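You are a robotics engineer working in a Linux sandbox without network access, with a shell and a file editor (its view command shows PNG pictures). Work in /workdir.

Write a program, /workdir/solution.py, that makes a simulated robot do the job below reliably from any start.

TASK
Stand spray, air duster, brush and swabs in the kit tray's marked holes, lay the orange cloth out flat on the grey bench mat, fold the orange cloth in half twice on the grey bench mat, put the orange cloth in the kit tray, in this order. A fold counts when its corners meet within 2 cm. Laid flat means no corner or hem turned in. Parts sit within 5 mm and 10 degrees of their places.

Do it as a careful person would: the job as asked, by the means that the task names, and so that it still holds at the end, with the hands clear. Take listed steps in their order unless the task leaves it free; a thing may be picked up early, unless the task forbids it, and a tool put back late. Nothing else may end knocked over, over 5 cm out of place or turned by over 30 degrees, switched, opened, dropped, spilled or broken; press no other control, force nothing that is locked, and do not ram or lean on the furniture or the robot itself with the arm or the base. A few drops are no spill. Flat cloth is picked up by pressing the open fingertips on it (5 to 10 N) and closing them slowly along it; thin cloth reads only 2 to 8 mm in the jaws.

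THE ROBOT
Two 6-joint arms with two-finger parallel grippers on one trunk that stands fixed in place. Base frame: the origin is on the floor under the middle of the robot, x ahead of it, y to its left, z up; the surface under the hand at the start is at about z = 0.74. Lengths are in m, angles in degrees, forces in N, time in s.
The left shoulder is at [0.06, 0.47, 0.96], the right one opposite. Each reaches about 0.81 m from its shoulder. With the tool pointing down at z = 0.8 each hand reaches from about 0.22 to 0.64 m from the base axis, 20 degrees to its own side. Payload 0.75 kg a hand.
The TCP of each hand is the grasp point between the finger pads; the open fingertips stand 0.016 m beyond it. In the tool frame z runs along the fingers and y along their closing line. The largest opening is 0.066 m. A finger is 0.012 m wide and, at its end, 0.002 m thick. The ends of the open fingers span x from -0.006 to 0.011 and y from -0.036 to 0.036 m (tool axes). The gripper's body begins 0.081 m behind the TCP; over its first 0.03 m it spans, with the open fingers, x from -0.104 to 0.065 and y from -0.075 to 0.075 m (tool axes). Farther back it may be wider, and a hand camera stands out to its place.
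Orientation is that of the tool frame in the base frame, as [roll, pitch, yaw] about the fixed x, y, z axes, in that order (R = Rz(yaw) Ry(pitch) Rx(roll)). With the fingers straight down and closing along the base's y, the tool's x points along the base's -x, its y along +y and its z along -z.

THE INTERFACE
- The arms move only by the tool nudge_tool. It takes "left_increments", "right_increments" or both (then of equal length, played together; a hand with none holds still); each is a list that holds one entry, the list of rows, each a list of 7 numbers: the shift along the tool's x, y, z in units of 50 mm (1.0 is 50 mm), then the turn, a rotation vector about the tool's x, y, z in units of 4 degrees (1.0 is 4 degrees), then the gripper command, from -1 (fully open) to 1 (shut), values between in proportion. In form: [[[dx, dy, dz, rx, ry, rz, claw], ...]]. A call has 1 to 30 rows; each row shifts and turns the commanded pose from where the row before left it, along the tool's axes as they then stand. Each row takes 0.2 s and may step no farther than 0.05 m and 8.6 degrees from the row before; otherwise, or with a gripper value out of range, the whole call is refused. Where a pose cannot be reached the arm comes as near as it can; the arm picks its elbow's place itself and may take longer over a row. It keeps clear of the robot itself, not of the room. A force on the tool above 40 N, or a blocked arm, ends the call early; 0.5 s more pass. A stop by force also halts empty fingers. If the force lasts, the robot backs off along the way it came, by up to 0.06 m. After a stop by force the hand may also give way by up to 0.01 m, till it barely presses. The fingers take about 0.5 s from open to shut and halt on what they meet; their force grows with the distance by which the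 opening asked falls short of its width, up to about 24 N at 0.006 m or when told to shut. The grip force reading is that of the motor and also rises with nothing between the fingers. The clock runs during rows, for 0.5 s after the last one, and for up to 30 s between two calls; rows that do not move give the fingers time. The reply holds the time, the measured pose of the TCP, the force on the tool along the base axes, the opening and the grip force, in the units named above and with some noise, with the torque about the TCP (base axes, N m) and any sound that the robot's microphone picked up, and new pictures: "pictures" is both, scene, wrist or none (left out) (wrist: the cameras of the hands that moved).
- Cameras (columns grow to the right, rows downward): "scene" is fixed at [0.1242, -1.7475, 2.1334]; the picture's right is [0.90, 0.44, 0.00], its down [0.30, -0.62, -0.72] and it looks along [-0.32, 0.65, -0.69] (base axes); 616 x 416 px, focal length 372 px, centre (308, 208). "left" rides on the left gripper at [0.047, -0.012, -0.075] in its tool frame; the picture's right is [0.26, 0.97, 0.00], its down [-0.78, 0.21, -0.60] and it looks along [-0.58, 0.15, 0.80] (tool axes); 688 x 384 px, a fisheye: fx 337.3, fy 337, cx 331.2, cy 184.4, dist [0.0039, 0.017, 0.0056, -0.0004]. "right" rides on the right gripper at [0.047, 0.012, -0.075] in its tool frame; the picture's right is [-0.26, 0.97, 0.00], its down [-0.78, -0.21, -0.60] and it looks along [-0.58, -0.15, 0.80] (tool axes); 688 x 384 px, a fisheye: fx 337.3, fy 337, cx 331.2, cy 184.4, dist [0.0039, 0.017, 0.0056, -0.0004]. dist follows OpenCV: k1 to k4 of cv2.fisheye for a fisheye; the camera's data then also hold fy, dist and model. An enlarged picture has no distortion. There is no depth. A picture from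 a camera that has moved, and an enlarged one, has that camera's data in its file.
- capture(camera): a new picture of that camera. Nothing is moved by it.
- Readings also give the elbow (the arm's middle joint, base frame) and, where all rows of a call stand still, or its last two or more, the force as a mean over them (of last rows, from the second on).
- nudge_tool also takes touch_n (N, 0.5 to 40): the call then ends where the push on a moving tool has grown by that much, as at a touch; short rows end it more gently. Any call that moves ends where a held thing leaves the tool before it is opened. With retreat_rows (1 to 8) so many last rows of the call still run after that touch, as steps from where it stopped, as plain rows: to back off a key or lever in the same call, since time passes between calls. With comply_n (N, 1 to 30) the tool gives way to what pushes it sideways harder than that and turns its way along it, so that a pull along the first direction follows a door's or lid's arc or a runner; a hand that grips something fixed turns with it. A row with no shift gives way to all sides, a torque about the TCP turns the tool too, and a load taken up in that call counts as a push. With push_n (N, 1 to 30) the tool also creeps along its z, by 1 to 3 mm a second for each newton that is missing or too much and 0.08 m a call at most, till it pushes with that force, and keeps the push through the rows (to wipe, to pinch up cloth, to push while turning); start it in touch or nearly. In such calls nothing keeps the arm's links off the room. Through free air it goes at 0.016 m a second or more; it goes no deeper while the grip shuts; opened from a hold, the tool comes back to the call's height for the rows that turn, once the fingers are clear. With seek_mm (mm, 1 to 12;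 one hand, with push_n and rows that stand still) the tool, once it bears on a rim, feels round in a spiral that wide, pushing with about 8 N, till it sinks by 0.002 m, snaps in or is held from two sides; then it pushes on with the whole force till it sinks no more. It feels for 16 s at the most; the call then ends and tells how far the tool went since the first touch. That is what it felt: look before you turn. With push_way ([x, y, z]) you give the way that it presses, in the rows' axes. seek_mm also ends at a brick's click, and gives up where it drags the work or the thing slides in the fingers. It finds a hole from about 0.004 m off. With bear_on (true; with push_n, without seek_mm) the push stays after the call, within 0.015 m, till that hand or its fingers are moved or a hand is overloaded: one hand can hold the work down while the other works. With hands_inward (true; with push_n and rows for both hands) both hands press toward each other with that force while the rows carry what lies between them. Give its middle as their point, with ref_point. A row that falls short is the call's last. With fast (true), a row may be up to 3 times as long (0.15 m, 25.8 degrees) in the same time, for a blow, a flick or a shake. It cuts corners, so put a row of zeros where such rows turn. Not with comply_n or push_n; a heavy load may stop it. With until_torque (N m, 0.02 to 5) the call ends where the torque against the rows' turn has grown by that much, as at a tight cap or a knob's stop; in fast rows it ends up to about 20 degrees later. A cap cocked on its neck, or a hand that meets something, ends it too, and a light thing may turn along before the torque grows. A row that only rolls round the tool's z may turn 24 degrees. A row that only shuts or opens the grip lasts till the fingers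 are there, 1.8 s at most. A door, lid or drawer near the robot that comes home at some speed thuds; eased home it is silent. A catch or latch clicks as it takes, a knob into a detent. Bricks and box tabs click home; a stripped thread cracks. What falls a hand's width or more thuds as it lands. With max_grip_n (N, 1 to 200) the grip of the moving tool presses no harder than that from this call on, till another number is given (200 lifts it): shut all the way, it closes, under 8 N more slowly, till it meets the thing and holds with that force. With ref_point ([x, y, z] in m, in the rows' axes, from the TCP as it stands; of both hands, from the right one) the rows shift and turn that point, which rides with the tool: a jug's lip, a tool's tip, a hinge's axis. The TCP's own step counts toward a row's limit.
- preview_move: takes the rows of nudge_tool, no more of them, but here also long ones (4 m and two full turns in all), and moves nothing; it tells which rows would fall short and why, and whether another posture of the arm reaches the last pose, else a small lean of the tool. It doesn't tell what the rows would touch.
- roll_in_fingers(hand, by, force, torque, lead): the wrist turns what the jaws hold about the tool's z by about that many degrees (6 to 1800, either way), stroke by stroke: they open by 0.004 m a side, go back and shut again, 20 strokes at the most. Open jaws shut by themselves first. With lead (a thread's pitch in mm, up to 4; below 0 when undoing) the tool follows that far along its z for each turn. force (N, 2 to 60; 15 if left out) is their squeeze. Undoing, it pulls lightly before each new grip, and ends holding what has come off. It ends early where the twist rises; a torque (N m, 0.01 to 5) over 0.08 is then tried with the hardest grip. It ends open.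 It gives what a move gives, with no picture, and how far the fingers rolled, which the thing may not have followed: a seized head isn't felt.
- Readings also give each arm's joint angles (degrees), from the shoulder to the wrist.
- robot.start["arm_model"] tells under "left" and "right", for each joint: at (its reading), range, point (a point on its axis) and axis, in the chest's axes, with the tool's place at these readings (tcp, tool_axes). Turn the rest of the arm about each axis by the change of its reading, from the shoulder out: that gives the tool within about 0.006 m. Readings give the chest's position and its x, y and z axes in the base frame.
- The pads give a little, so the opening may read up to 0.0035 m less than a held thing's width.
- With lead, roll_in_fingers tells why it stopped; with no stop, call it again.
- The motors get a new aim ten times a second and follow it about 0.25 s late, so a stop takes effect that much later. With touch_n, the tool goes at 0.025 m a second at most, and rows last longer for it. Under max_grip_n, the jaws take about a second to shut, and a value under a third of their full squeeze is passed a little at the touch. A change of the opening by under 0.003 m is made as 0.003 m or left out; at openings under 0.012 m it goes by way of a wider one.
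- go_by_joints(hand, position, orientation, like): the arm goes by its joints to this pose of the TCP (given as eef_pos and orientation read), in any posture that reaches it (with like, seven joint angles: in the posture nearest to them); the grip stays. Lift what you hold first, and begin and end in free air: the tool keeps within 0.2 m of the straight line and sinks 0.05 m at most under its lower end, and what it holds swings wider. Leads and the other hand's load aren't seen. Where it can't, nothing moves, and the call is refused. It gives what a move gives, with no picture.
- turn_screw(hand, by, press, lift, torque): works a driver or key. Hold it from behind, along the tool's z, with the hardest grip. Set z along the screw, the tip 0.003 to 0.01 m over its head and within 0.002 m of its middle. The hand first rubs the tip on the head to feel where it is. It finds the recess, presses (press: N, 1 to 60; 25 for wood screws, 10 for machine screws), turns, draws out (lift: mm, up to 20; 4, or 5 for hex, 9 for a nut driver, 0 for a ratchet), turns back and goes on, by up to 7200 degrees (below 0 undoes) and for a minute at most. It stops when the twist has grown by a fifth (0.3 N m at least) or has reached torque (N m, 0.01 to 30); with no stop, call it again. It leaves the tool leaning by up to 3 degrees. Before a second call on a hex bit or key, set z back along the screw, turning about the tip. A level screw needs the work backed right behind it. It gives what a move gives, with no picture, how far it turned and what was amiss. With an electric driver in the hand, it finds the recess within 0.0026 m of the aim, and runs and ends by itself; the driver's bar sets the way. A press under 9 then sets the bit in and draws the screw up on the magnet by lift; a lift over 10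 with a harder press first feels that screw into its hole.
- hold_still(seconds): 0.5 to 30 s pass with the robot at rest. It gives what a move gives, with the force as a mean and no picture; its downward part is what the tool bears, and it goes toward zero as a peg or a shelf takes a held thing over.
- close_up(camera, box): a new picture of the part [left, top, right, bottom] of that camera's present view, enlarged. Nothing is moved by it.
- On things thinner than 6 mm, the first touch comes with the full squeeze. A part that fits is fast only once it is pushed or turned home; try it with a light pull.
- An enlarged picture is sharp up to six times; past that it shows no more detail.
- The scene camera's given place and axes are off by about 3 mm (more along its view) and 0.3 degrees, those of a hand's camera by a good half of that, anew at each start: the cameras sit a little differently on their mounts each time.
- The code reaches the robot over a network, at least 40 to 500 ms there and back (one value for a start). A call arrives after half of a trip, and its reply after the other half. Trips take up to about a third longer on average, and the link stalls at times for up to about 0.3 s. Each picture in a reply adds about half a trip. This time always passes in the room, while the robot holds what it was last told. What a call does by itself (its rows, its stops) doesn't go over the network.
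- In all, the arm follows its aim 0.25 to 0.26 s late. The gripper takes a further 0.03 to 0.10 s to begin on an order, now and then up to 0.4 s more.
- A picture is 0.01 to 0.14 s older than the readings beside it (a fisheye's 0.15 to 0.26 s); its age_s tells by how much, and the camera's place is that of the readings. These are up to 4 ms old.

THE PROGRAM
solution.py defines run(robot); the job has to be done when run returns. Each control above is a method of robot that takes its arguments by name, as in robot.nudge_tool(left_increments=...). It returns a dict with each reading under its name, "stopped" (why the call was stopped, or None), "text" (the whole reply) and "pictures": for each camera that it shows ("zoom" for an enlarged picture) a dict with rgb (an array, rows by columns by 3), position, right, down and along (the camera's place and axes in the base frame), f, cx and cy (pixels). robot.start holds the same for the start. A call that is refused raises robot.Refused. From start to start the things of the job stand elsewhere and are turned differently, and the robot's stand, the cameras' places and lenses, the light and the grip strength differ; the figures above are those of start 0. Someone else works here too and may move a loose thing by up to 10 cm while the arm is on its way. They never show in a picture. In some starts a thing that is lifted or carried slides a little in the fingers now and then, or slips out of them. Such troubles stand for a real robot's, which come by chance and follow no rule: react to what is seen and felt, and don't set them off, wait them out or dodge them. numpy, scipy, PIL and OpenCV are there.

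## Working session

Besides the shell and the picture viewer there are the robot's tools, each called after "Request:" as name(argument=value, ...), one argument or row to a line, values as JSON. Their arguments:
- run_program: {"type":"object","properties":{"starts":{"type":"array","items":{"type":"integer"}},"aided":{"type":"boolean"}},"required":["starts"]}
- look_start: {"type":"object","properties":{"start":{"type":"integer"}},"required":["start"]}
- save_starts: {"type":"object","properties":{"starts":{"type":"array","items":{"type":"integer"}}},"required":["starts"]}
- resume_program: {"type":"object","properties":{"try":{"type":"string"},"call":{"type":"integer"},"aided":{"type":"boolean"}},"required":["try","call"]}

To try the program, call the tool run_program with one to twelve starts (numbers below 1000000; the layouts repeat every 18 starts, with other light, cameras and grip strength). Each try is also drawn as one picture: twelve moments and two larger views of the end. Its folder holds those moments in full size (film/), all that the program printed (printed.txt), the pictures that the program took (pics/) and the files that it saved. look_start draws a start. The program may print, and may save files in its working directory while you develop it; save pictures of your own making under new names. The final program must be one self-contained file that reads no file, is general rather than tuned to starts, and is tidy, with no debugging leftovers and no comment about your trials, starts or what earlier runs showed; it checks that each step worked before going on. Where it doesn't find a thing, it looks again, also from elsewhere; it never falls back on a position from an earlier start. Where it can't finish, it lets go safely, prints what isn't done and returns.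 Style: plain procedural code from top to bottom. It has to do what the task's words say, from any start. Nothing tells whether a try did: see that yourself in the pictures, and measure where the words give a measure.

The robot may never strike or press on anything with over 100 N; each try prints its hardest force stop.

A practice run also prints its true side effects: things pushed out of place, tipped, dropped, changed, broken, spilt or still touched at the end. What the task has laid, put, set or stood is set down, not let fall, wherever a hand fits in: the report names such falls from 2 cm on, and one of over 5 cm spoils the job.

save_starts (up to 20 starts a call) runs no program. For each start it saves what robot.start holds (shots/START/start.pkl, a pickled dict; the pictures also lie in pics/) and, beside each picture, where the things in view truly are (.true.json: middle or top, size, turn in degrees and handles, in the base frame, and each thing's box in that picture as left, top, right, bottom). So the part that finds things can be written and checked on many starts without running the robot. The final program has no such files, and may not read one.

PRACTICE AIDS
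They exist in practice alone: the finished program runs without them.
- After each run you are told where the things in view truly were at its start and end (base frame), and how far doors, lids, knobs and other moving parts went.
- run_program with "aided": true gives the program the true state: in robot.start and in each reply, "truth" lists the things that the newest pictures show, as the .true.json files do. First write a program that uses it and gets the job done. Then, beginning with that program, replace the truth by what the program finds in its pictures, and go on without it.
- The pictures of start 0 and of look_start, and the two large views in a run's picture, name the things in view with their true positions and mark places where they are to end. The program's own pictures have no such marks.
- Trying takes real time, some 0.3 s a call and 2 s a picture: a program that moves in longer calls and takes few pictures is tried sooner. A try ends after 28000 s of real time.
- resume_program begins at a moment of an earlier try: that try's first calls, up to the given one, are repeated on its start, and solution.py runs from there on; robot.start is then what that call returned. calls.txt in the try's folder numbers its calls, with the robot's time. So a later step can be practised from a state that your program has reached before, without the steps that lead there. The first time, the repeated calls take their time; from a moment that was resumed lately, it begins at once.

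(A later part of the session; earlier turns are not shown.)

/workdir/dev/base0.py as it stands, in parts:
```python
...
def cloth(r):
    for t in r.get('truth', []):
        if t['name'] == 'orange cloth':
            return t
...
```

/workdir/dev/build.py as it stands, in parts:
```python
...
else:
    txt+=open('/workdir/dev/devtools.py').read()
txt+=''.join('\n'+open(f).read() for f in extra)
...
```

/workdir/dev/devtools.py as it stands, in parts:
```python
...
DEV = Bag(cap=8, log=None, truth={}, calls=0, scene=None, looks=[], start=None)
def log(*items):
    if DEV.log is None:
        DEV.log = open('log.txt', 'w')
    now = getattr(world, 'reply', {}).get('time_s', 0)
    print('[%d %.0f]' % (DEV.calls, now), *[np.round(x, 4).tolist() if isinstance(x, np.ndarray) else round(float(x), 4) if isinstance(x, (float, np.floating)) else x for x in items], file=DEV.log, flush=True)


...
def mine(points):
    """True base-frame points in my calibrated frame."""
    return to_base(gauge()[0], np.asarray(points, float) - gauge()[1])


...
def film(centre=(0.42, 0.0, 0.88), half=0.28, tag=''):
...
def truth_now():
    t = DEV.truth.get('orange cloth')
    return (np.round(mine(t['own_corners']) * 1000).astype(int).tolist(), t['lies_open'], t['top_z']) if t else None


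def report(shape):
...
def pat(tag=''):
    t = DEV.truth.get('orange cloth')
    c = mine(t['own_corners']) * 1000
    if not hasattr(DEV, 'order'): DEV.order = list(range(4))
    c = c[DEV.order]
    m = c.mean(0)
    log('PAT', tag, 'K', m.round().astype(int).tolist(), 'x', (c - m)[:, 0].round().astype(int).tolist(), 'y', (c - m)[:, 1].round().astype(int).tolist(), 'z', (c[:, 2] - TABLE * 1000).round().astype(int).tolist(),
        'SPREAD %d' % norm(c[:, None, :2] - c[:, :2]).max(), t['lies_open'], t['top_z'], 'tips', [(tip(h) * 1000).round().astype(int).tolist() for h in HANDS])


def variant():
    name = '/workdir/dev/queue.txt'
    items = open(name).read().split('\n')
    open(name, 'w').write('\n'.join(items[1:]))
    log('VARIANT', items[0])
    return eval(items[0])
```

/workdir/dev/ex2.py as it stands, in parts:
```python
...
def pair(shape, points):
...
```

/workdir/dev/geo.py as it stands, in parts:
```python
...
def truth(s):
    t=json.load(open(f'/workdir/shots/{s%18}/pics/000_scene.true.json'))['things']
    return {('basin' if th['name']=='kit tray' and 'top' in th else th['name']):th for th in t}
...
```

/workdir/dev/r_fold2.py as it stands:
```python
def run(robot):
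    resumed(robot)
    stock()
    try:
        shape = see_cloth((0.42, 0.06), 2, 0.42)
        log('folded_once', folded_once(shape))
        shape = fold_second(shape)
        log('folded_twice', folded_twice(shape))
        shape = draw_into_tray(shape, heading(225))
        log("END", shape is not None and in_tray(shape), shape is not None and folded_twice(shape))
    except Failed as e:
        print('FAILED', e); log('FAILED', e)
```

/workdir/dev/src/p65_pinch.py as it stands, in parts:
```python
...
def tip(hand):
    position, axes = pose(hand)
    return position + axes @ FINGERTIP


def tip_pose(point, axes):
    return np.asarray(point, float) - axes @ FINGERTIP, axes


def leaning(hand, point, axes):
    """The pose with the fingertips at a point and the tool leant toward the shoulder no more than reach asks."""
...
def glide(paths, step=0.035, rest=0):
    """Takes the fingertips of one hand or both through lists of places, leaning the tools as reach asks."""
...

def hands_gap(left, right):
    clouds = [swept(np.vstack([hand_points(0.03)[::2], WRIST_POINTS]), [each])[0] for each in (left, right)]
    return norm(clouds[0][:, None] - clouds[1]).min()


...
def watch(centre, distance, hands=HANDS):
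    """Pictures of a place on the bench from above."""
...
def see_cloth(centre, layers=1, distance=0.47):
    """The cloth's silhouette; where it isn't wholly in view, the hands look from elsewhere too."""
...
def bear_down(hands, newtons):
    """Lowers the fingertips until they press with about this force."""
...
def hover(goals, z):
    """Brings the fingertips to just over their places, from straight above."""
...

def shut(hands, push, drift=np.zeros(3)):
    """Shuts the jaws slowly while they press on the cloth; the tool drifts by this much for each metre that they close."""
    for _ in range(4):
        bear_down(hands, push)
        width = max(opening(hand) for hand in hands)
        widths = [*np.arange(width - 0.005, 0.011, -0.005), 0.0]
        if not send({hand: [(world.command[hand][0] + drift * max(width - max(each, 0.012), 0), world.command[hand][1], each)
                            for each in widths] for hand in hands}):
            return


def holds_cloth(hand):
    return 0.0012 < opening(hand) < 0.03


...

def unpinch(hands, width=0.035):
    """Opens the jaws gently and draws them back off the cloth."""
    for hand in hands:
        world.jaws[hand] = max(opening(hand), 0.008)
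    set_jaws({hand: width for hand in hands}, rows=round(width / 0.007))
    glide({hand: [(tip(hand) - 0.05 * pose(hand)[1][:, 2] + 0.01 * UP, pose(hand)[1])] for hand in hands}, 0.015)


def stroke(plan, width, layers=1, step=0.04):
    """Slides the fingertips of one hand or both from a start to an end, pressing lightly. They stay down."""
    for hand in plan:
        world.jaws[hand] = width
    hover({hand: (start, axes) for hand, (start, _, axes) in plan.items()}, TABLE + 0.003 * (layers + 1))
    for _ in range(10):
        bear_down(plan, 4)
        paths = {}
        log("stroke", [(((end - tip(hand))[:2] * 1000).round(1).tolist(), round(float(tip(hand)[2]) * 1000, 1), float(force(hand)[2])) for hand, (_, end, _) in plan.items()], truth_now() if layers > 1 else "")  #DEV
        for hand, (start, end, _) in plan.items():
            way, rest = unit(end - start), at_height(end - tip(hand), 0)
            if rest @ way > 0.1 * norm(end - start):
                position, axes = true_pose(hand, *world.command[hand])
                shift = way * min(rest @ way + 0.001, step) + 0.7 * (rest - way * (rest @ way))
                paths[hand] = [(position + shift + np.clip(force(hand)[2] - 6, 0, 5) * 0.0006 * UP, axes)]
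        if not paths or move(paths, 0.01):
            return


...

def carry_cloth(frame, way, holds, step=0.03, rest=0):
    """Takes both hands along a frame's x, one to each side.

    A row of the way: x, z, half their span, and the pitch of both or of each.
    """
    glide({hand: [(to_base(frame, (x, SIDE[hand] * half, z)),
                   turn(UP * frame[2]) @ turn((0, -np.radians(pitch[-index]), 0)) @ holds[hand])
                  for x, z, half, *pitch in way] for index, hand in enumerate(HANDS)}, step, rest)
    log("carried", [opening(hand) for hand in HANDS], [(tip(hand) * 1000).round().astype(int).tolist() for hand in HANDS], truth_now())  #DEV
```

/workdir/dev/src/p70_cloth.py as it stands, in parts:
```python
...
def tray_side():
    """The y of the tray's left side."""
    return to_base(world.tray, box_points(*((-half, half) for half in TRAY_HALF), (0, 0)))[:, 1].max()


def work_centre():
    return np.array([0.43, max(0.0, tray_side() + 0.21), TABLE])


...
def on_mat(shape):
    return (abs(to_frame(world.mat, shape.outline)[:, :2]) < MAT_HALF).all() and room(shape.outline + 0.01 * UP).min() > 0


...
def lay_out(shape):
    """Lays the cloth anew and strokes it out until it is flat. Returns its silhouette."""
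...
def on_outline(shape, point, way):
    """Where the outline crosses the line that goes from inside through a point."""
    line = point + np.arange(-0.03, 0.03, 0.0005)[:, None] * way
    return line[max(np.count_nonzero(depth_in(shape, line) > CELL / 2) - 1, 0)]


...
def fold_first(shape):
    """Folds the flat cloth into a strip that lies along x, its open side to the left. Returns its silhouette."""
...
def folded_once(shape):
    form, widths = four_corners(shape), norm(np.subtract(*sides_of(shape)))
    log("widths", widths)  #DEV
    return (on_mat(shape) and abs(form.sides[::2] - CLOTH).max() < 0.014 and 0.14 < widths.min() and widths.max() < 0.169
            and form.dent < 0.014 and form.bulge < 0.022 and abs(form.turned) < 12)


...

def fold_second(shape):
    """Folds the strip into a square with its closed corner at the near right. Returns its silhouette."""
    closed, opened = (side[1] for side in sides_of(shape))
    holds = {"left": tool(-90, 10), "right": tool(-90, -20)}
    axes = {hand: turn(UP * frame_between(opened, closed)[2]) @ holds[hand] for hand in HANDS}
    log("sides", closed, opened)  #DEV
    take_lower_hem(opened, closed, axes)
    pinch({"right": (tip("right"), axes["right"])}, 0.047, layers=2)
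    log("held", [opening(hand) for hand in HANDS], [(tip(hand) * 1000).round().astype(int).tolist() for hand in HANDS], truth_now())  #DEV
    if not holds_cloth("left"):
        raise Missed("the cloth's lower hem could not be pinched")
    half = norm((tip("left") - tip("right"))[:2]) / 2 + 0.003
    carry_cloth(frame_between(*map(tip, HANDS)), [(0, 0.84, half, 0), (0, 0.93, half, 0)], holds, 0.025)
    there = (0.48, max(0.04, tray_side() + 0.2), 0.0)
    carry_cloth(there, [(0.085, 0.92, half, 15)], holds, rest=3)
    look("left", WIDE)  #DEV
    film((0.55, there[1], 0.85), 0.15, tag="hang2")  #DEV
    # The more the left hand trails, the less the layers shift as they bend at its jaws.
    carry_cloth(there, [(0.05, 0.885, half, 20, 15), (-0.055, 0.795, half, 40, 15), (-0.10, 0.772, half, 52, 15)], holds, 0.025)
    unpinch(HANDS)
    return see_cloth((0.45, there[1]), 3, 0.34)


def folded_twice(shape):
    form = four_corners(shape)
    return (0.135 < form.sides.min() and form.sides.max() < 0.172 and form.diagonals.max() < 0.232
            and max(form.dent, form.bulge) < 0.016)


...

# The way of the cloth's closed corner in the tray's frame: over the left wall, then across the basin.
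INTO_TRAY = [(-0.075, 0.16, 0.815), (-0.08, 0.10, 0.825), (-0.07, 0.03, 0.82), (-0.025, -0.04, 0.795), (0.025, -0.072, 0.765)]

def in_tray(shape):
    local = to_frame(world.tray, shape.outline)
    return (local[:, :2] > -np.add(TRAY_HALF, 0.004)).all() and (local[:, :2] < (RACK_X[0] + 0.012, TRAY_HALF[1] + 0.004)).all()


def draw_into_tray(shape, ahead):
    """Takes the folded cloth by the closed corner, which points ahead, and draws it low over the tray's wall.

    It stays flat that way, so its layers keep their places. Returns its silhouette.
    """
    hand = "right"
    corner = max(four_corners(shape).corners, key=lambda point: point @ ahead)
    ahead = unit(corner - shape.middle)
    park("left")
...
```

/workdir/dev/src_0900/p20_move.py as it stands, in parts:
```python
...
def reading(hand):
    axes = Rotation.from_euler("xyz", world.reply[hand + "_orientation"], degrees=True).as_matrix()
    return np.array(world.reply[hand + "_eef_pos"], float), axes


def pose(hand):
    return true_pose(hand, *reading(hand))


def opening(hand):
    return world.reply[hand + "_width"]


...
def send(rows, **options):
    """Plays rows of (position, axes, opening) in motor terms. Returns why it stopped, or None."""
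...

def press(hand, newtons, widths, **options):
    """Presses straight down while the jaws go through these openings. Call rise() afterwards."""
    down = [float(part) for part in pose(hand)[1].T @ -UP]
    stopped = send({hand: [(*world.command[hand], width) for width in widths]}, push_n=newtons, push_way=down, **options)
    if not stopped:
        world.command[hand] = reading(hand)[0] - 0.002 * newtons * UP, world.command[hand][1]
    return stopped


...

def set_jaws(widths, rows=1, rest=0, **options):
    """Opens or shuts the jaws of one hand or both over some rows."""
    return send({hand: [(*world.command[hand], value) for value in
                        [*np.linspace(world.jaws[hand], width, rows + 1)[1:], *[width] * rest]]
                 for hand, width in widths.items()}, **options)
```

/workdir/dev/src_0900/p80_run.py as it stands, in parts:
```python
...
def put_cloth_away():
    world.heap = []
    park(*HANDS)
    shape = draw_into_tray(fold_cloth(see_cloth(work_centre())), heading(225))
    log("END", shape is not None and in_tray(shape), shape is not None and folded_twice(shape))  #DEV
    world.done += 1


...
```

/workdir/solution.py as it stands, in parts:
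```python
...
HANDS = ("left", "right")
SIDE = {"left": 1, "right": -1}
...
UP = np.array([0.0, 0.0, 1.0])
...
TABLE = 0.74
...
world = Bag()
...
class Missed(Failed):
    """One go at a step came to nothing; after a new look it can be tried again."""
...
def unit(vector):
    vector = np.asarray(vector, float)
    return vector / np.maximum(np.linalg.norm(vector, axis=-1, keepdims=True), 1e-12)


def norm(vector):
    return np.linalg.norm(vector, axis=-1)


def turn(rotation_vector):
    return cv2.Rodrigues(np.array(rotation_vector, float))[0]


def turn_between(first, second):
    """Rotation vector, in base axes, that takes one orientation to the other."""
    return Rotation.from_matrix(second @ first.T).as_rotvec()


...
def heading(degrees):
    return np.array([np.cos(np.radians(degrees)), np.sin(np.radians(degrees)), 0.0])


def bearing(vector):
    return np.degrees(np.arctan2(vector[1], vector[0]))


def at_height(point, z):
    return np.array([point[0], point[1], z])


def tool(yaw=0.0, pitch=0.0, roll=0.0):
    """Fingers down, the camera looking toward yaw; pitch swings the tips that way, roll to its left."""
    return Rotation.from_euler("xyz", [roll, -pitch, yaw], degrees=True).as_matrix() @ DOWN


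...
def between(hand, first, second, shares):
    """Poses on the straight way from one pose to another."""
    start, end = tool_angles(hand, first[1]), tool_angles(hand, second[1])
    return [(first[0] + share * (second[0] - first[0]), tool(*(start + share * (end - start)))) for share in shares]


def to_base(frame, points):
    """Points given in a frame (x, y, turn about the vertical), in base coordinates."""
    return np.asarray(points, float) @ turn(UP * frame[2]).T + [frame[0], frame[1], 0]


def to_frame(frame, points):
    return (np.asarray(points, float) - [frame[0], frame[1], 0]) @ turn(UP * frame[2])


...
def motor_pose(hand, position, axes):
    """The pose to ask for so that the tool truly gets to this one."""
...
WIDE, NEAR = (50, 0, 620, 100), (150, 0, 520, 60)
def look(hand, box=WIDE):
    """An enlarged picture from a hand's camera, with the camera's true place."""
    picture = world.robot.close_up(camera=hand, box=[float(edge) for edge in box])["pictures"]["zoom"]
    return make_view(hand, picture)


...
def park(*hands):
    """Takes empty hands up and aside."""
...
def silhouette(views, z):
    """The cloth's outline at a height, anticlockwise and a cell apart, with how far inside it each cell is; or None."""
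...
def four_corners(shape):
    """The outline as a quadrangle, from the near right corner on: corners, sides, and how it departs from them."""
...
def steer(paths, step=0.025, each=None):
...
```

```bash
cd /workdir; cat dev/src/p35*.py; grep -n "^def \|^[A-Z_]* = " dev/src/p30*.py dev/src/p40*.py dev/src/p50*.py | cut -c1-170
```

```text
# Poses of the left hand for the first look round (x, y, z, yaw, pitch, roll); the right one mirrors them.
SURVEY = [(0.33, 0.14, 1.06, 0, 15, 0), (0.31, 0.15, 0.98, -38, 0, -15), (0.36, 0.30, 1.05, -45, 20, 10),
          (0.50, 0.29, 0.98, -10, 10, -20), (0.45, 0.22, 1.02, 40, 22, 10), (0.34, 0.28, 0.97, 35, -10, -10),
          (0.42, 0.20, 0.96, 5, -10, 16)]
SECOND_SURVEY = [(0.53, 0.24, 1.05, 15, 28, -10), (0.36, 0.36, 1.06, 25, 10, 15), (0.30, 0.22, 1.06, -20, -15, 0),
                 (0.42, 0.15, 1.0, -55, 10, -8)]


def mirrored(hand, x, y, z, yaw, pitch, roll):
    return np.array([x, y * SIDE[hand], z]), tool(yaw * SIDE[hand], pitch, roll * SIDE[hand])


def begin(robot):
    world.robot, world.reply = robot, robot.start
    world.error = {hand: np.zeros(17) for hand in HANDS}
    world.command = {hand: reading(hand) for hand in HANDS}
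    world.jaws = {hand: OPEN for hand in HANDS}
    world.mat = world.tray = None
    world.filled, world.places, world.held, world.heap, world.done = set(), {}, {}, [], 0


def calibrate():
    """Looks round with both hands until the mat, the tray and the arms' errors are known."""
    views = []
    for poses in (SURVEY, SECOND_SURVEY):
        for place in poses:
            move({hand: [mirrored(hand, *place)] for hand in HANDS}, rest=1)
            views += [look(hand) for hand in HANDS]
        if fit_calibration(views):
            return views
        world.error = {hand: np.zeros(17) for hand in HANDS}
    raise Failed("the mat and the kit tray were not found")


dev/src/p30_look.py:4:FINGER = np.array([(x, y, z) for xs, ys, z in (((-0.002, 0.009), (0, 0.003), TIP), ((-0.03, 0.034), (0, 0.03), -0.047))
dev/src/p30_look.py:9:def look(hand, box=WIDE):
dev/src/p30_look.py:15:def make_view(hand, picture):
dev/src/p30_look.py:35:def place_view(view):
dev/src/p30_look.py:42:def project(view, points):
dev/src/p30_look.py:48:def camera_rays(view, pixels):
dev/src/p30_look.py:53:def on_level(view, pixels, z):
dev/src/p30_look.py:59:def sample(layer, pixels):
dev/src/p30_look.py:67:def level_grid(low, high, z, cell):
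dev/src/p30_look.py:73:def mat_colour(view):
dev/src/p30_look.py:85:def tint(view, name, colours=COLOURS):
dev/src/p30_look.py:95:def profiles(view, points, normals, reach, width, tangents=None):
dev/src/p30_look.py:109:def peaks(response, grid, least):
dev/src/p30_look.py:120:def slope(values, sigma=1.4):
dev/src/p30_look.py:127:MAT_SIDES = [(np.array(normal, float), half) for normal, half in
dev/src/p30_look.py:132:def add_marks(view, thing, pixels, points, normals, scale):
dev/src/p30_look.py:141:def search_mat_edges(view):
dev/src/p30_look.py:171:def mark_mat_edges(view, reach):
dev/src/p30_look.py:186:def mark_rack(view, reach):
dev/src/p30_look.py:207:def mark_errors(view):
dev/src/p30_look.py:231:def adjust(views, tolerance, free=slice(0, 40), rounds=4):
dev/src/p30_look.py:261:def plan_view(views, low, high, z, cell, layer):
dev/src/p30_look.py:273:def tray_picture(local):
dev/src/p30_look.py:283:def search_tray(views):
dev/src/p30_look.py:320:def fit_calibration(views):
dev/src/p40_things.py:5:SLIDING = np.diag([0.02, 0.02, 1e-4, 1e-3, 1e-3, 1e-3])
dev/src/p40_things.py:6:TUMBLING = np.diag([0.02, 0.02, 0.01, 0.2, 0.2, 0.2])
dev/src/p40_things.py:9:def on_item(place, view, radius, heights, shares):
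dev/src/p40_things.py:20:def band_outline(name, place, view):
dev/src/p40_things.py:29:def likeness(name, places, views):
dev/src/p40_things.py:45:def edge_strength(view, grid):
dev/src/p40_things.py:49:def shifted(name, place, change):
dev/src/p40_things.py:55:def fit_item(name, place, views, spread, reaches=(0.005, 0.0025, 0.0015)):
dev/src/p40_things.py:88:def cap_contrast(name, place, views):
dev/src/p40_things.py:103:def likely_points(name, views, levels):
dev/src/p40_things.py:114:def best_guess(name, views, standing):
dev/src/p40_things.py:133:def stands(place):
dev/src/p40_things.py:137:def find_item(name, views):
dev/src/p40_things.py:154:def find_in_fingers(name, view, place):
dev/src/p50_items.py:3:PAD = np.array([0.003, 0.0, 0.0])
dev/src/p50_items.py:4:CAMERA = np.array([0.047, 0.0, -0.075])
dev/src/p50_items.py:5:BACK_OFF = 0.085
dev/src/p50_items.py:6:LEAN = 6.0
dev/src/p50_items.py:7:STEEPEST = 61
dev/src/p50_items.py:8:STOCK_LOOKS = [(0.34, 0.16, 1.05, 0, 5, 0), (0.40, 0.32, 1.02, -55, 8, 0)]
dev/src/p50_items.py:11:def look_closely(point, distance=0.26):
dev/src/p50_items.py:27:def take_stock(views, doubted=None):
dev/src/p50_items.py:41:def look_round(places):
dev/src/p50_items.py:51:def search_items(doubted=None):
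dev/src/p50_items.py:61:def hole_point(name, z=RACK_TOP):
dev/src/p50_items.py:65:def note_filled_holes():
dev/src/p50_items.py:70:def find_tray_again():
dev/src/p50_items.py:84:def jaw_gap(name):
dev/src/p50_items.py:88:def backed_off(goal, distance=BACK_OFF):
dev/src/p50_items.py:92:def in_tool(goal, place):
dev/src/p50_items.py:96:def in_base(goal, hold):
dev/src/p50_items.py:100:def held_place(hand):
dev/src/p50_items.py:104:def upright_pose(hold, foot, yaw, lean=(0, 0, 0)):
dev/src/p50_items.py:110:def merit(hand, name, goal, lift=0.07, least=0.004):
dev/src/p50_items.py:121:def grip_point(name, place):
dev/src/p50_items.py:126:def grip_pose(name, place, axes):
dev/src/p50_items.py:133:def grips(hand, name):
dev/src/p50_items.py:160:def best_grip(name):
dev/src/p50_items.py:164:def can_be_stood_up(name):
dev/src/p50_items.py:169:def hole_yaw(name, hold):
dev/src/p50_items.py:175:def grip_for_hole(name):
dev/src/p50_items.py:186:def free_spot(hand, name, lying):
dev/src/p50_items.py:216:def holds_item(hand, name):
dev/src/p50_items.py:221:def pick_item(hand, name, goal):
dev/src/p50_items.py:250:def let_go(hand, name):
dev/src/p50_items.py:258:def check_hold(hand, name):
dev/src/p50_items.py:276:def carry(hand, name, foot, yaw, lean=(0, 0, 0)):
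dev/src/p50_items.py:287:def guide(hand, yaw, foot, lean=(0, 0, 0)):
dev/src/p50_items.py:296:def lower(hand, yaw, aim, floor, limit, lean=(0, 0, 0)):
dev/src/p50_items.py:307:def put_down(hand):
dev/src/p50_items.py:313:def set_on_mat(hand, name, lying):
dev/src/p50_items.py:329:def refit_tray(view, name):
dev/src/p50_items.py:350:def enter_hole(name, yaw, camera, side):
dev/src/p50_items.py:378:def stand_in_hole(name):
dev/src/p50_items.py:394:def sits_in_hole(name, view):
dev/src/p50_items.py:404:def stand_item(name):
```

```bash
cd /workdir; sed -n 1,83p dev/src/p50*.py; sed -n 326,349p dev/src/p50*.py; sed -n 392,440p dev/src/p50*.py; sed -n 1,34p dev/src/p30*.py; sed -n 57,93p dev/src/p30*.py
```

```text
# ---------------------------------------------------------------- standing the items in the tray

PAD = np.array([0.003, 0.0, 0.0])
CAMERA = np.array([0.047, 0.0, -0.075])
BACK_OFF = 0.085
LEAN = 6.0
STEEPEST = 61
STOCK_LOOKS = [(0.34, 0.16, 1.05, 0, 5, 0), (0.40, 0.32, 1.02, -55, 8, 0)]


def look_closely(point, distance=0.26):
    """Pictures of a point from several sides, by the nearer hand."""
    hand, views = min(HANDS, key=lambda hand: norm(point - SHOULDER[hand]) + 0.03 * SIDE[hand]), []
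    make_way(hand)
    world.jaws[hand] = OPEN
    for swing in (-70, 0, 70):
        for pitch, share in ((22, 1), (32, 0.7), (45, 0.4), (10, 1), (-15, 1)):
            axes = tool(bearing(point - SHOULDER[hand]) + share * swing, pitch)
            goal = point - axes @ (CAMERA + [0, 0, distance]), axes
            if ease(hand, *goal) > 3 and room(swept(hand_points(OPEN), [goal])).min() > 0.02:
                if not travel(hand, goal, rest=1):
                    views.append(look(hand))
                break
    return views


def take_stock(views, doubted=None):
    """Notes where the cloth and the loose items are; one that has fallen, or is doubted, is looked at closely."""
    map_heap(views)
    for name in sorted(ITEMS.keys() - world.filled):
        world.places.pop(name, None)
        place = find_item(name, views)
        if place is not None and (name == doubted or not stands(place)):
            world.places[name] = place
            place = find_item(name, views + look_closely(place[0] + 0.04 * place[1])) or place
        if place is not None:
            world.places[name] = place
        log("stock", name, place)  #DEV


def look_round(places):
    views = []
    for place in places:
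        goals = {hand: mirrored(hand, *place) for hand in HANDS}
        move({hand: [(at_height(pose(hand)[0], max(pose(hand)[0][2], 0.93)), pose(hand)[1]), goals[hand]]
              for hand in HANDS}, 0.045, rest=1)
        views += [look(hand) for hand in HANDS]
    return views


def search_items(doubted=None):
    """Looks round until every item that is still to be placed has been found."""
    views = []
    for places in (STOCK_LOOKS, SURVEY[1:5], SECOND_SURVEY):
        views += look_round(places)
        take_stock(views, doubted)
        if len(world.places) == len(ITEMS):
            return


def hole_point(name, z=RACK_TOP):
    return to_base(world.tray, (HOLE_X, HOLES[name][0], z))


def note_filled_holes():
    for name in world.filled:
        world.places[name] = hole_point(name, TRAY_FLOOR), UP


def find_tray_again():
    """Looks for the tray anew, as someone may have moved it."""
    views = look_closely(to_base(world.tray, (0.06, 0, RACK_TOP)), 0.36)
    frame = search_tray(views)
    log("tray again", frame, world.tray)  #DEV
    if frame is not None and (abs(frame - world.tray) > (0.008, 0.008, 0.03)).any():
        world.tray = frame
        for view in views:
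            mark_rack(view, 5)
        if any(view.marks for view in views):
            adjust(views, 1.5, slice(37, 40))
        note_filled_holes()


    return False


def refit_tray(view, name):
    """Corrects the tray's frame from a picture of an item's hole. Returns whether that hole is seen."""
    shifts = level_grid((-0.02, -0.02), (0.0201, 0.0201), 0, 0.001).reshape(-1, 3)
    ring = np.array([heading(angle) for angle in range(0, 360, 12)])
    inner, outer = (project(view, hole_point(name) + shifts[:, None] + (HOLES[name][1] + gap) * ring)
                    for gap in (-0.0012, 0.0012))
    seen = np.minimum(sample(view.clear, inner), sample(view.clear, outer)) > 0.99
    dark = sample(view.grey, outer) < 0.75 * np.percentile(view.grey, 97)
    scores = (seen * dark * np.clip((sample(view.light, outer) - sample(view.light, inner)) / 0.25, -1, 1)).mean(1)
    log("hole", scores.max(), shifts[scores.argmax()] * 1000)  #DEV
    if scores.max() < 0.3:
        return False
    world.tray = world.tray + shifts[scores.argmax()]
    view.marks = []
    mark_rack(view, 6)
    if view.marks:
        adjust([view], 2, slice(37, 39), 2)
    note_filled_holes()
    return True




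def sits_in_hole(name, view):
    """Whether the item's colour is seen where it would stand out of the rack."""
    item = ITEMS[name]
    heights = np.linspace(RACK_TOP - TRAY_FLOOR + 0.004, item.band[1] - 0.004, 8)
    pixels = project(view, on_item((hole_point(name, TRAY_FLOOR), UP), view, item.radius, heights, (-0.4, 0, 0.4))[0])
    view.tints = {}
    log("sits", name, (sample(tint(view, name, HELD_COLOURS), pixels) > 1).mean())  #DEV
    return (sample(tint(view, name, HELD_COLOURS), pixels) > 1).mean() > 0.6


def stand_item(name):
    """Stands an item in its hole, by way of the mat where the right hand can't take it as it is."""
    world.failed_grips = []
    for _ in range(12):
        if name not in world.places:
            search_items()
        if name not in world.places:
            raise Failed("the " + name + " was not found")
        if norm(world.places[name][0] - hole_point(name, TRAY_FLOOR)) < 0.008 and world.places[name][1][2] > 0.99:
            world.filled.add(name)
            return
        direct = grip_for_hole(name)
        grip = direct or best_grip(name)
        if grip is None:
            raise Failed("no hand can get at the " + name)
        hand = grip.hand
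        log("plan", name, hand, bool(direct), grip.pitch, tool_angles(hand, grip.goal[1]))  #DEV
        make_way(hand)
        held = pick_item(hand, name, grip.goal)
        entered = held and direct and stand_in_hole(name)
        lying = abs(grip.pitch) > STEEPEST
        set_down = held and not entered and holds_item(hand, name) and set_on_mat(hand, name, lying)
        let_go(hand, name)
        if entered and sits_in_hole(name, look(hand, NEAR)):
            world.filled.add(name)
            return
        if held and direct:
            find_tray_again()
        if not set_down:
            world.failed_grips.append((hand, grip.goal[1]))
        if lying or not set_down:
            search_items(name)
    raise Failed("the " + name + " could not be stood in its hole")


# ---------------------------------------------------------------- pictures

# Corners of a finger in the tool's axes; y counts outward from its pad.
FINGER = np.array([(x, y, z) for xs, ys, z in (((-0.002, 0.009), (0, 0.003), TIP), ((-0.03, 0.034), (0, 0.03), -0.047))
                   for x in xs for y in ys])
WIDE, NEAR = (50, 0, 620, 100), (150, 0, 520, 60)


def look(hand, box=WIDE):
    """An enlarged picture from a hand's camera, with the camera's true place."""
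    picture = world.robot.close_up(camera=hand, box=[float(edge) for edge in box])["pictures"]["zoom"]
    return make_view(hand, picture)


def make_view(hand, picture):
    left, _, right = np.linalg.svd(np.column_stack([picture["right"], picture["down"], picture["along"]]))
    view = Bag(hand=hand, f=picture["f"], centre=np.array([picture["cx"], picture["cy"]]) - 0.5,
               read=(np.array(picture["position"], float), left @ right), tool=reading(hand),
               arm=posture(hand, *reading(hand)), play=np.zeros(6), marks=[], tints={})
    view.rgb = cv2.GaussianBlur(np.asarray(picture["rgb"], np.float32), (0, 0), 0.7)
    logs = np.log(view.rgb + 12)
    view.grey, view.light = view.rgb.mean(2), logs.mean(2)
    view.blueness = logs[..., 2] - logs[..., 0]
    view.greenness = logs[..., 1] - (logs[..., 0] + logs[..., 2]) / 2
    fingers = np.zeros(view.grey.shape, np.uint8)
    view.position, view.axes = view.read
    for side in (-1, 1):
        corners = view.tool[0] + ((FINGER + [0, opening(hand) / 2, 0]) * [1, side, 1]) @ view.tool[1].T
        cv2.fillConvexPoly(fingers, cv2.convexHull(np.round(project(view, corners)).astype(np.int32)), 1)
    view.clear = (cv2.distanceTransform(1 - fingers, cv2.DIST_L2, 3) > 0.035 * view.f).astype(np.float32)
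    place_view(view)
    return view




def sample(layer, pixels):
    """A picture layer's values at pixels, 0 outside it."""
    flat = np.asarray(pixels, np.float32).reshape(-1, 2)
    padded = np.pad(flat, ((0, -len(flat) % 1000), (0, 0))).reshape(-1, 1000, 2)
    values = cv2.remap(layer, padded, None, cv2.INTER_LINEAR)
    return values.reshape(-1, *layer.shape[2:])[:len(flat)].reshape(pixels.shape[:-1] + layer.shape[2:])


def level_grid(low, high, z, cell):
    """Points of a level grid; its rows run with x and its columns with y."""
    x, y = np.meshgrid(np.arange(low[0], high[0], cell), np.arange(low[1], high[1], cell), indexing="ij")
    return np.stack([x, y, np.full(x.shape, z)], -1)


def mat_colour(view):
    """Brightness, blueness and greenness of the mat: the commonest light, dull colour on the bench."""
    frame, half = (world.mat, 0.3) if world.mat is not None else ((0.5, -0.03, 0), 0.22)
    pixels = project(view, to_base(frame, level_grid((-half, -half), (half, half), TABLE, 0.005)))
    values = np.stack([sample(layer, pixels) for layer in (view.grey, view.blueness, view.greenness)], -1)
    usable = (sample(view.clear, pixels) > 0.99) & (abs(values[..., 1]) < 0.45) & (abs(values[..., 2]) < 0.15)
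    if usable.sum() < 30:
        return np.array([np.percentile(view.grey, 75), 0.1, 0.0])
    values = values[usable]
    return np.median(values[values[:, 0] > 0.7 * np.percentile(values[:, 0], 85)], 0)


def tint(view, name, colours=COLOURS):
    """How strongly each pixel has a thing's colour; it counts as that colour from 1 on."""
    if name not in view.tints:
        angle, narrow, least = colours[name]
        x, y, _ = heading(angle).astype(np.float32)
        blue, green = view.blueness - world.cast[view.hand][1], view.greenness - world.cast[view.hand][2]
        view.tints[name] = ((x * blue + y * green - narrow * abs(x * green - y * blue)) / least).astype(np.float32)
    return view.tints[name]
```

```bash
cd /workdir; cp -r dev/src dev/src_1020; python3 - <<'E'
import re
p='/workdir/dev/src/p20_move.py'; s=open(p).read()
a=s.index('def press('); b=s.index('def set_jaws(')
s=s[:a]+s[b:]
open(p,'w').write(s)

p='/workdir/dev/src/p65_pinch.py'; s=open(p).read()
s=s.replace('''def hands_gap(''','''def steer(paths, step=0.025):
    """Like glide, but step by step, each making up for what the joints' friction held back."""
    last = {hand: (tip(hand), pose(hand)[1]) for hand in paths}
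    for goals in zip(*paths.values()):
        goals = dict(zip(paths, goals))
        count = 1 + int(max(max(norm(point - last[hand][0]) / step, norm(turn_between(last[hand][1], axes)) / 0.12)
                            for hand, (point, axes) in goals.items()))
        for share in np.arange(1, count + 1) / count:
            rows = {}
            for hand, goal in goals.items():
                wanted = motor_pose(hand, *leaning(hand, *between(hand, last[hand], goal, [share])[0]))
                rows[hand] = rows_toward(hand, wanted, world.jaws[hand])
            stopped = send(rows)
            if stopped and "left the tool" not in stopped:
                raise Missed(stopped)
        pat("steer")  #DEV
        last = goals


def rows_toward(hand, wanted, width, least=2):
    """Rows that shift and turn the command by as much as the reading is off a pose in motor terms."""
    (position, axes), now = world.command[hand], reading(hand)
    shift, twist = wanted[0] - now[0], turn_between(now[1], wanted[1])
    count = max(least, 1 + int(max(norm(shift) / 0.04, norm(twist) / 0.13)))
    return [(position + part * shift, turn(part * twist) @ axes, world.jaws[hand] + part * (width - world.jaws[hand]))
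            for part in np.arange(1, count + 1) / count]


def hands_gap(''')
a=s.index('def shut('); b=s.index('def holds_cloth(')
s=s[:a]+'''def shut(hands, push):
    """Shuts the jaws slowly while they press on the cloth."""
    for _ in range(4):
        bear_down(hands, push)
        widths = [*np.arange(max(opening(hand) for hand in hands) - 0.005, 0.011, -0.005), 0.0]
        if not send({hand: [(*world.command[hand], width) for width in widths] for hand in hands}):
            return


'''+s[b:]
s=s.replace('''def unpinch(hands, width=0.035):
    """Opens the jaws gently and draws them back off the cloth."""''','''def unpinch(hands, width=0.035, back=0.05):
    """Opens the jaws gently and draws them back, then up, off the cloth."""''')
s=s.replace('''    glide({hand: [(tip(hand) - 0.05 * pose(hand)[1][:, 2] + 0.01 * UP, pose(hand)[1])] for hand in hands}, 0.015)''','''    glide({hand: [(tip(hand) - back * pose(hand)[1][:, 2] + (0.055 - back) * UP, pose(hand)[1])] for hand in hands}, 0.015)''')
s=s.replace('''def stroke(plan''','''# How a folded cloth is scooped: how far the lower fingertip is under its edge, the opening, and the tool's lean.
SCOOP = [(-0.01, 0.05, 26), (0.0, 0.042, 28), (0.009, 0.033, 30), (0.018, 0.023, 32), (0.027, 0.013, 32)]


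def scoop(hand, edge, outward):
    """Takes all layers at an edge: one fingertip slides under them along the mat while the other comes down on top."""
    places = [(edge - under * outward + (width / 2 + 0.001) * (np.sin(np.radians(lean)) * UP - np.cos(np.radians(lean)) * outward),
               tool(bearing(outward) % 360 - 270, 0, lean)) for under, width, lean in SCOOP]
    poses = [motor_pose(hand, *tip_pose(*place)) for place in places]
    world.jaws[hand] = SCOOP[0][1]
    hover({hand: places[0]}, places[0][0][2] + 0.003)
    for before, (position, axes), (_, width, _) in zip(poses, poses[1:], SCOOP[1:]):
        bear_down([hand], 4)
        height = reading(hand)[0][2] + position[2] - before[0][2]
        send({hand: rows_toward(hand, (at_height(position, height), axes), width, 3)})
    set_jaws({hand: 0.0}, rest=2)
    log("scooped", opening(hand), (tip(hand) - edge) * 1000)  #DEV
    if not holds_cloth(hand):
        raise Missed("the folded cloth could not be taken")


def stroke(plan''')
a=s.index('def carry_cloth(')
s=s[:a]+'''def abreast(frame, way, holds):
    """Paths for both hands along a frame's x, one to each side.

    A row of the way: x, z, half their span, and the pitch; x and pitch are for both hands or a pair.
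    """
    return {hand: [(to_base(frame, (np.resize(x, 2)[index], SIDE[hand] * half, z)),
                    turn(UP * frame[2]) @ turn((0, -np.radians(np.resize(pitch, 2)[index]), 0)) @ holds[hand])
                   for x, z, half, pitch in way] for index, hand in enumerate(HANDS)}


def carry_cloth(frame, way, holds, step=0.03, rest=0):
    glide(abreast(frame, way, holds), step, rest)
    log("carried", [opening(hand) for hand in HANDS], [(tip(hand) * 1000).round().astype(int).tolist() for hand in HANDS], truth_now())  #DEV


'''
open(p,'w').write(s)

p='/workdir/dev/src/p70_cloth.py'; s=open(p).read()
a=s.index('    there = (0.48, max(0.04, tray_side() + 0.2), 0.0)'); b=s.index('def folded_twice(')
s=s[:a]+'''    there = (0.0, max(0.04, tray_side() + 0.195), 0.0)
    carry_cloth(there, [(x, 0.94, half, (20, 18)) for x in (0.605, 0.585)], holds, 0.025)
    film((0.55, there[1], 0.85), 0.15, tag="hang2")  #DEV
    steer(abreast(there, [(x, z, half, pitch) for x, z, pitch in SECOND_LAY], holds))
    look("left", WIDE)  #DEV
    unpinch(HANDS, 0.03, back=0.02)
    return see_cloth((0.44, there[1]), 3, 0.34)


'''+s[b:]
s=s.replace('''def fold_second(shape):''','''# The second fold is drawn out low and long, the left hand trailing and ahead, which evens the
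# ends of the inner and the outer layer: x, z and pitch of the left and the right hand.
SECOND_LAY = [(0.57, 0.895, (20, 18)), (0.44, 0.775, (35, 15)), ((0.406, 0.41), 0.76, (40, 15)),
              ((0.383, 0.395), 0.753, (40, 15)), ((0.356, 0.37), 0.748, (40, 15)), ((0.341, 0.355), 0.748, (40, 15))]


def fold_second(shape):''')
a=s.index("# The way of the cloth's closed corner"); b=s.index('def in_tray(')
s=s[:a]+'''# The way of the fingertips in the tray's frame, over its left wall and down across the basin, with the tool's lean.
INTO_TRAY = [((-0.025, 0.22, 0.775), 15), ((-0.042, 0.15, 0.825), 15), ((-0.042, 0.06, 0.835), 15),
             ((-0.042, 0.0, 0.82), 10), ((-0.042, -0.03, 0.79), 5), ((-0.042, -0.055, 0.76), 0)]


'''+s[b:]
a=s.index('def draw_into_tray(')
s=s[:a]+'''def draw_into_tray(shape):
    """Takes the folded cloth by the middle of its right side and draws it low over the tray's wall.

    It stays flat that way, so its layers keep their places. Returns its silhouette.
    """
    hand, corners = "right", four_corners(shape).corners
    ahead = np.cross(unit(corners[1] - corners[0]), UP)
    park("left")
    scoop(hand, on_outline(shape, corners[:2].mean(0), ahead), ahead)
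    pat("scooped")  #DEV
    way = [(to_base(world.tray, point), lean) for point, lean in INTO_TRAY if point[1] < to_frame(world.tray, tip(hand))[1] - 0.035]
    way.insert(0, (at_height(tip(hand) + 0.03 * unit(way[0][0] - tip(hand)), tip(hand)[2] + 0.02), way[0][1]))
    path, here, tail = [], tip(hand), tip(hand) - 0.09 * ahead
    for point, lean in way:
        for between_them in np.linspace(here, point, 20):
            ahead = unit(at_height(between_them - tail, 0))
            here, tail = between_them, between_them - 0.09 * ahead
        path.append((point, tool(bearing(ahead) % 360 - 270, 0, lean)))
    steer({hand: path}, 0.03)
    unpinch([hand], 0.03)
    views = watch(to_base(world.tray, (-0.04, 0.06, 0)), 0.4, [hand])
    film((world.tray[0] - 0.03, world.tray[1], 0.78), 0.15, "end")  #DEV
    shape = silhouette(views, TABLE + 0.016)
    report(shape)  #DEV
    return shape


'''
open(p,'w').write(s)
p='/workdir/dev/src/p80_run.py'; s=open(p).read()
s=s.replace("draw_into_tray(fold_cloth(see_cloth(work_centre())), heading(225))","draw_into_tray(fold_cloth(see_cloth(work_centre())))")
open(p,'w').write(s)

p='/workdir/dev/devtools.py'; s=open(p).read()
s=s.replace("""    c = mine(t['own_corners']) * 1000
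    if not hasattr(DEV, 'order'): DEV.order = list(range(4))
""","""    if not t: return
    c = mine(t['own_corners']) * 1000
    if not hasattr(DEV, 'order'): DEV.order = list(range(4))
""")
s=s.replace("def variant():","""def note_order():
    '''k0 = lower layer's far corner, k1 upper far, k2 upper near, k3 lower near (strip along x)'''
    t = DEV.truth.get('orange cloth')
    if not t: return
    c = mine(t['own_corners']) * 1000
    o = np.argsort(c[:, 0]); near, far = o[:2], o[2:]
    near, far = near[np.argsort(c[near, 2])], far[np.argsort(c[far, 2])]
    DEV.order = [near[0], near[1], far[1], far[0]]
    log('STRIP upper-lower near', (c[near[1]] - c[near[0]]).round().astype(int), 'far', (c[far[1]] - c[far[0]]).round().astype(int))


def variant():""")
open(p,'w').write(s)
E
sed -i 's/^    closed, opened = (side\[1\] for side in sides_of(shape))/    note_order()  #DEV\n&/' dev/src/p70_cloth.py
cat > dev/r_all.py <<'E'
def fold_cloth(shape):
    shape = lay_out(shape)
    log("FLAT")
    shape = fold_first(shape)
    log("FOLDED1", folded_once(shape))
    shape = fold_second(shape)
    pat('mat')
    log("FOLDED2", on_mat(shape), folded_twice(shape))
    return shape
E
sed -i 's/draw_into_tray(shape, heading(225))/draw_into_tray(shape)/' dev/r_fold2.py
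python3 dev/build.py solution.py dev/r_all.py; grep -n "carry_cloth(" dev/src/p70*.py | cut -c1-170; python3 -c "
import solution as s, numpy as np
print(s.abreast((0,0.04,0),[(x,z,.069,p) for x,z,p in s.SECOND_LAY],{'left':s.tool(-90,10),'right':s.tool(-90,-20)})['left'][-1])"
```

```text
50:    carry_cloth(frame, hang, holds, rest=2)
52:    carry_cloth(frame, lay, holds)
199:    carry_cloth(frame_between(*(plan[hand][0] for hand in HANDS)), [(0, 0.84, half, 0), (0, 0.91, half, 0)], holds, 0.025)
201:    carry_cloth((0.43, there[1], -np.pi / 4), [(-0.02, 0.915, half, 0)], holds)
202:    carry_cloth(there, [(-0.1, 0.91, half, 0)], holds, rest=3)
204:    carry_cloth(there, [(-0.065, 0.875, half, 0), (0.04, 0.785, half, 0), (0.085, 0.76, half, 0)], holds, 0.025)
293:    carry_cloth(frame_between(*map(tip, HANDS)), [(0, 0.84, half, 0), (0, 0.93, half, 0)], holds, 0.025)
295:    carry_cloth(there, [(x, 0.94, half, (20, 18)) for x in (0.605, 0.585)], holds, 0.025)
(array([0.341, 0.109, 0.748]), array([[ 0.1116,  0.766 ,  0.633 ],
       [ 0.9848,  0.    , -0.1736],
       [-0.133 ,  0.6428, -0.7544]]))
```

Request:
run_program(
  starts=[1,11,7,12],
  aided=true,
)

```text
start 1: the program ran to its end; ended at 593 s after 439 calls; force stops 0; side effects: none; picture: runs/079_start1/film.png
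truly, at the start (base frame, m): screen spray bottle middle [0.314, 0.157, 0.795], turned 107.0 degrees; air duster can middle [0.245, 0.18, 0.802], turned -127.0 degrees; keyboard brush middle [0.448, 0.263, 0.788], turned -86.0 degrees; swab tube middle [0.531, 0.11, 0.783], turned 111.0 degrees; orange cloth middle [0.376, -0.032, 0.763], its own corners [[0.288, 0.024, 0.752], [0.365, -0.059, 0.742], [0.334, -0.094, 0.794], [0.448, 0.08, 0.743]], 27% lying open; grey bench mat top [0.484, -0.048, 0.74], turned -90.0 degrees; kit tray top [0.315, -0.29, 0.744], turned -90.0 degrees; kit tray middle [0.355, -0.29, 0.757], turned -90.0 degrees
truly, at the end (base frame, m): screen spray bottle middle [0.473, -0.213, 0.799], turned 85.0 degrees; air duster can middle [0.472, -0.268, 0.806], turned -171.0 degrees; keyboard brush middle [0.472, -0.322, 0.792], turned 93.0 degrees; swab tube middle [0.472, -0.37, 0.787], turned -18.0 degrees; orange cloth middle [0.307, -0.289, 0.756], its own corners [[0.368, -0.211, 0.766], [0.381, -0.226, 0.747], [0.385, -0.212, 0.75], [0.386, -0.209, 0.759]], 27% lying open; grey bench mat top [0.484, -0.048, 0.74], turned -90.0 degrees; kit tray top [0.315, -0.29, 0.744], turned -90.0 degrees; kit tray middle [0.355, -0.29, 0.757], turned -90.0 degrees; key cap middle [0.315, -0.527, 0.757], turned -90.0 degrees; key cap middle [0.275, -0.527, 0.757], turned 0.0 degrees; key cap middle [0.355, -0.527, 0.757], turned -90.0 degrees; key cap middle [0.395, -0.527, 0.757], turned -90.0 degrees; key cap middle [0.435, -0.527, 0.757], turned -90.0 degrees; key cap middle [0.315, -0.565, 0.757], turned -90.0 degrees; key cap middle [0.275, -0.565, 0.757], turned -90.0 degrees; key cap middle [0.355, -0.565, 0.757], turned 0.0 degrees

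start 11: the program ran to its end; ended at 681 s after 450 calls; force stops 0; side effects: none; picture: runs/079_start11/film.png
truly, at the start (base frame, m): screen spray bottle middle [0.29, 0.302, 0.795], turned -54.0 degrees; air duster can middle [0.367, 0.264, 0.802], turned 29.0 degrees; keyboard brush middle [0.23, 0.274, 0.788], turned -114.0 degrees; swab tube middle [0.468, 0.357, 0.783], turned -91.0 degrees; orange cloth middle [0.372, 0.11, 0.762], its own corners [[0.272, 0.152, 0.75], [0.363, 0.085, 0.743], [0.35, 0.027, 0.777], [0.44, 0.232, 0.742]], 30% lying open; grey bench mat top [0.484, 0.052, 0.74], turned -90.0 degrees; kit tray top [0.315, -0.19, 0.744], turned -90.0 degrees; kit tray middle [0.355, -0.19, 0.757], turned -90.0 degrees; key cap middle [0.355, -0.427, 0.757], turned -90.0 degrees
truly, at the end (base frame, m): screen spray bottle middle [0.471, -0.112, 0.799], turned 148.0 degrees; air duster can middle [0.471, -0.167, 0.806], turned 136.0 degrees; keyboard brush middle [0.473, -0.222, 0.792], turned -127.0 degrees; swab tube middle [0.472, -0.269, 0.787], turned -177.0 degrees; orange cloth middle [0.45, 0.128, 0.747], its own corners [[0.32, 0.283, 0.743], [0.335, -0.023, 0.743], [0.604, -0.02, 0.743], [0.591, 0.281, 0.743]], 85% lying open; grey bench mat top [0.484, 0.052, 0.74], turned -90.0 degrees; kit tray top [0.315, -0.19, 0.744], turned -90.0 degrees; key cap middle [0.315, -0.427, 0.757], turned -90.0 degrees; key cap middle [0.355, -0.427, 0.757], turned -90.0 degrees; key cap middle [0.275, -0.427, 0.757], turned 0.0 degrees; key cap middle [0.395, -0.427, 0.757], turned -90.0 degrees; kit tray middle [0.355, -0.19, 0.757], turned -90.0 degrees; key cap middle [0.315, -0.465, 0.757], turned -90.0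 degrees; key cap middle [0.355, -0.465, 0.757], turned 0.0 degrees; key cap middle [0.275, -0.465, 0.757], turned -90.0 degrees; key cap middle [0.435, -0.427, 0.757], turned -90.0 degrees
Stopped because the orange cloth could not be laid out flat. Not done: lay the cloth out flat; fold it twice; put it in the kit tray.

start 7: the program ran to its end; ended at 850 s after 562 calls; force stops 0; side effects: none; picture: runs/079_start7/film.png
truly, at the start (base frame, m): screen spray bottle middle [0.363, 0.187, 0.795], turned -124.0 degrees; air duster can middle [0.335, 0.271, 0.802], turned -105.0 degrees; keyboard brush middle [0.296, 0.125, 0.788], turned -62.0 degrees; swab tube middle [0.485, 0.272, 0.783], turned -114.0 degrees; orange cloth middle [0.461, -0.021, 0.76], its own corners [[0.362, -0.011, 0.766], [0.455, -0.037, 0.743], [0.509, -0.158, 0.743], [0.508, 0.126, 0.743]], 35% lying open; grey bench mat top [0.584, -0.048, 0.74], turned -90.0 degrees; kit tray top [0.415, -0.29, 0.744], turned -90.0 degrees; kit tray middle [0.455, -0.29, 0.757], turned -90.0 degrees
truly, at the end (base frame, m): screen spray bottle middle [0.571, -0.211, 0.799], turned -162.0 degrees; air duster can middle [0.572, -0.268, 0.806], turned 69.0 degrees; keyboard brush middle [0.571, -0.322, 0.792], turned -52.0 degrees; swab tube middle [0.572, -0.37, 0.787], turned -179.0 degrees; orange cloth middle [0.417, -0.293, 0.758], its own corners [[0.494, -0.232, 0.747], [0.505, -0.242, 0.75], [0.514, -0.235, 0.757], [0.504, -0.257, 0.763]], 27% lying open; grey bench mat top [0.584, -0.048, 0.74], turned -90.0 degrees; kit tray top [0.415, -0.29, 0.744], turned -90.0 degrees; kit tray middle [0.455, -0.29, 0.757], turned -90.0 degrees; key cap middle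 [0.375, -0.527, 0.757], turned 0.0 degrees; key cap middle [0.415, -0.527, 0.757], turned -90.0 degrees; key cap middle [0.455, -0.527, 0.757], turned -90.0 degrees; key cap middle [0.375, -0.565, 0.757], turned -90.0 degrees; key cap middle [0.415, -0.565, 0.757], turned -90.0 degrees; key cap middle [0.495, -0.527, 0.757], turned -90.0 degrees; key cap middle [0.455, -0.565, 0.757], turned 0.0 degrees; key cap middle [0.375, -0.603, 0.757], turned -90.0 degrees

start 12: the program ran to its end; ended at 631 s after 426 calls; force stops 0; side effects: none; picture: runs/079_start12/film.png
truly, at the start (base frame, m): screen spray bottle middle [0.428, 0.122, 0.795], turned -157.0 degrees; air duster can middle [0.564, 0.149, 0.802], turned 89.0 degrees; keyboard brush middle [0.396, 0.191, 0.788], turned -76.0 degrees; swab tube middle [0.319, 0.071, 0.783], turned 22.0 degrees; orange cloth middle [0.421, -0.092, 0.76], its own corners [[0.321, -0.07, 0.767], [0.424, -0.109, 0.743], [0.498, -0.231, 0.743], [0.48, 0.042, 0.743]], 36% lying open; grey bench mat top [0.534, -0.148, 0.74], turned -90.0 degrees; kit tray top [0.365, -0.39, 0.744], turned -90.0 degrees; kit tray middle [0.405, -0.39, 0.757], turned -90.0 degrees
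truly, at the end (base frame, m): screen spray bottle middle [0.521, -0.312, 0.799], turned -139.0 degrees; air duster can middle [0.521, -0.367, 0.806], turned 4.0 degrees; keyboard brush middle [0.522, -0.421, 0.792], turned 41.0 degrees; swab tube middle [0.521, -0.471, 0.787], turned 32.0 degrees; orange cloth middle [0.359, -0.394, 0.756], its own corners [[0.441, -0.322, 0.756], [0.417, -0.322, 0.77], [0.431, -0.321, 0.747], [0.442, -0.324, 0.75]], 26% lying open; grey bench mat top [0.534, -0.148, 0.74], turned -90.0 degrees; kit tray top [0.365, -0.39, 0.744], turned -90.0 degrees; kit tray middle [0.405, -0.39, 0.757], turned -90.0 degrees; key cap middle [0.325, -0.627, 0.757], turned 0.0 degrees; key cap middle [0.365, -0.627, 0.757], turned -90.0 degrees; key cap middle [0.405, -0.627, 0.757], turned -90.0 degrees
```

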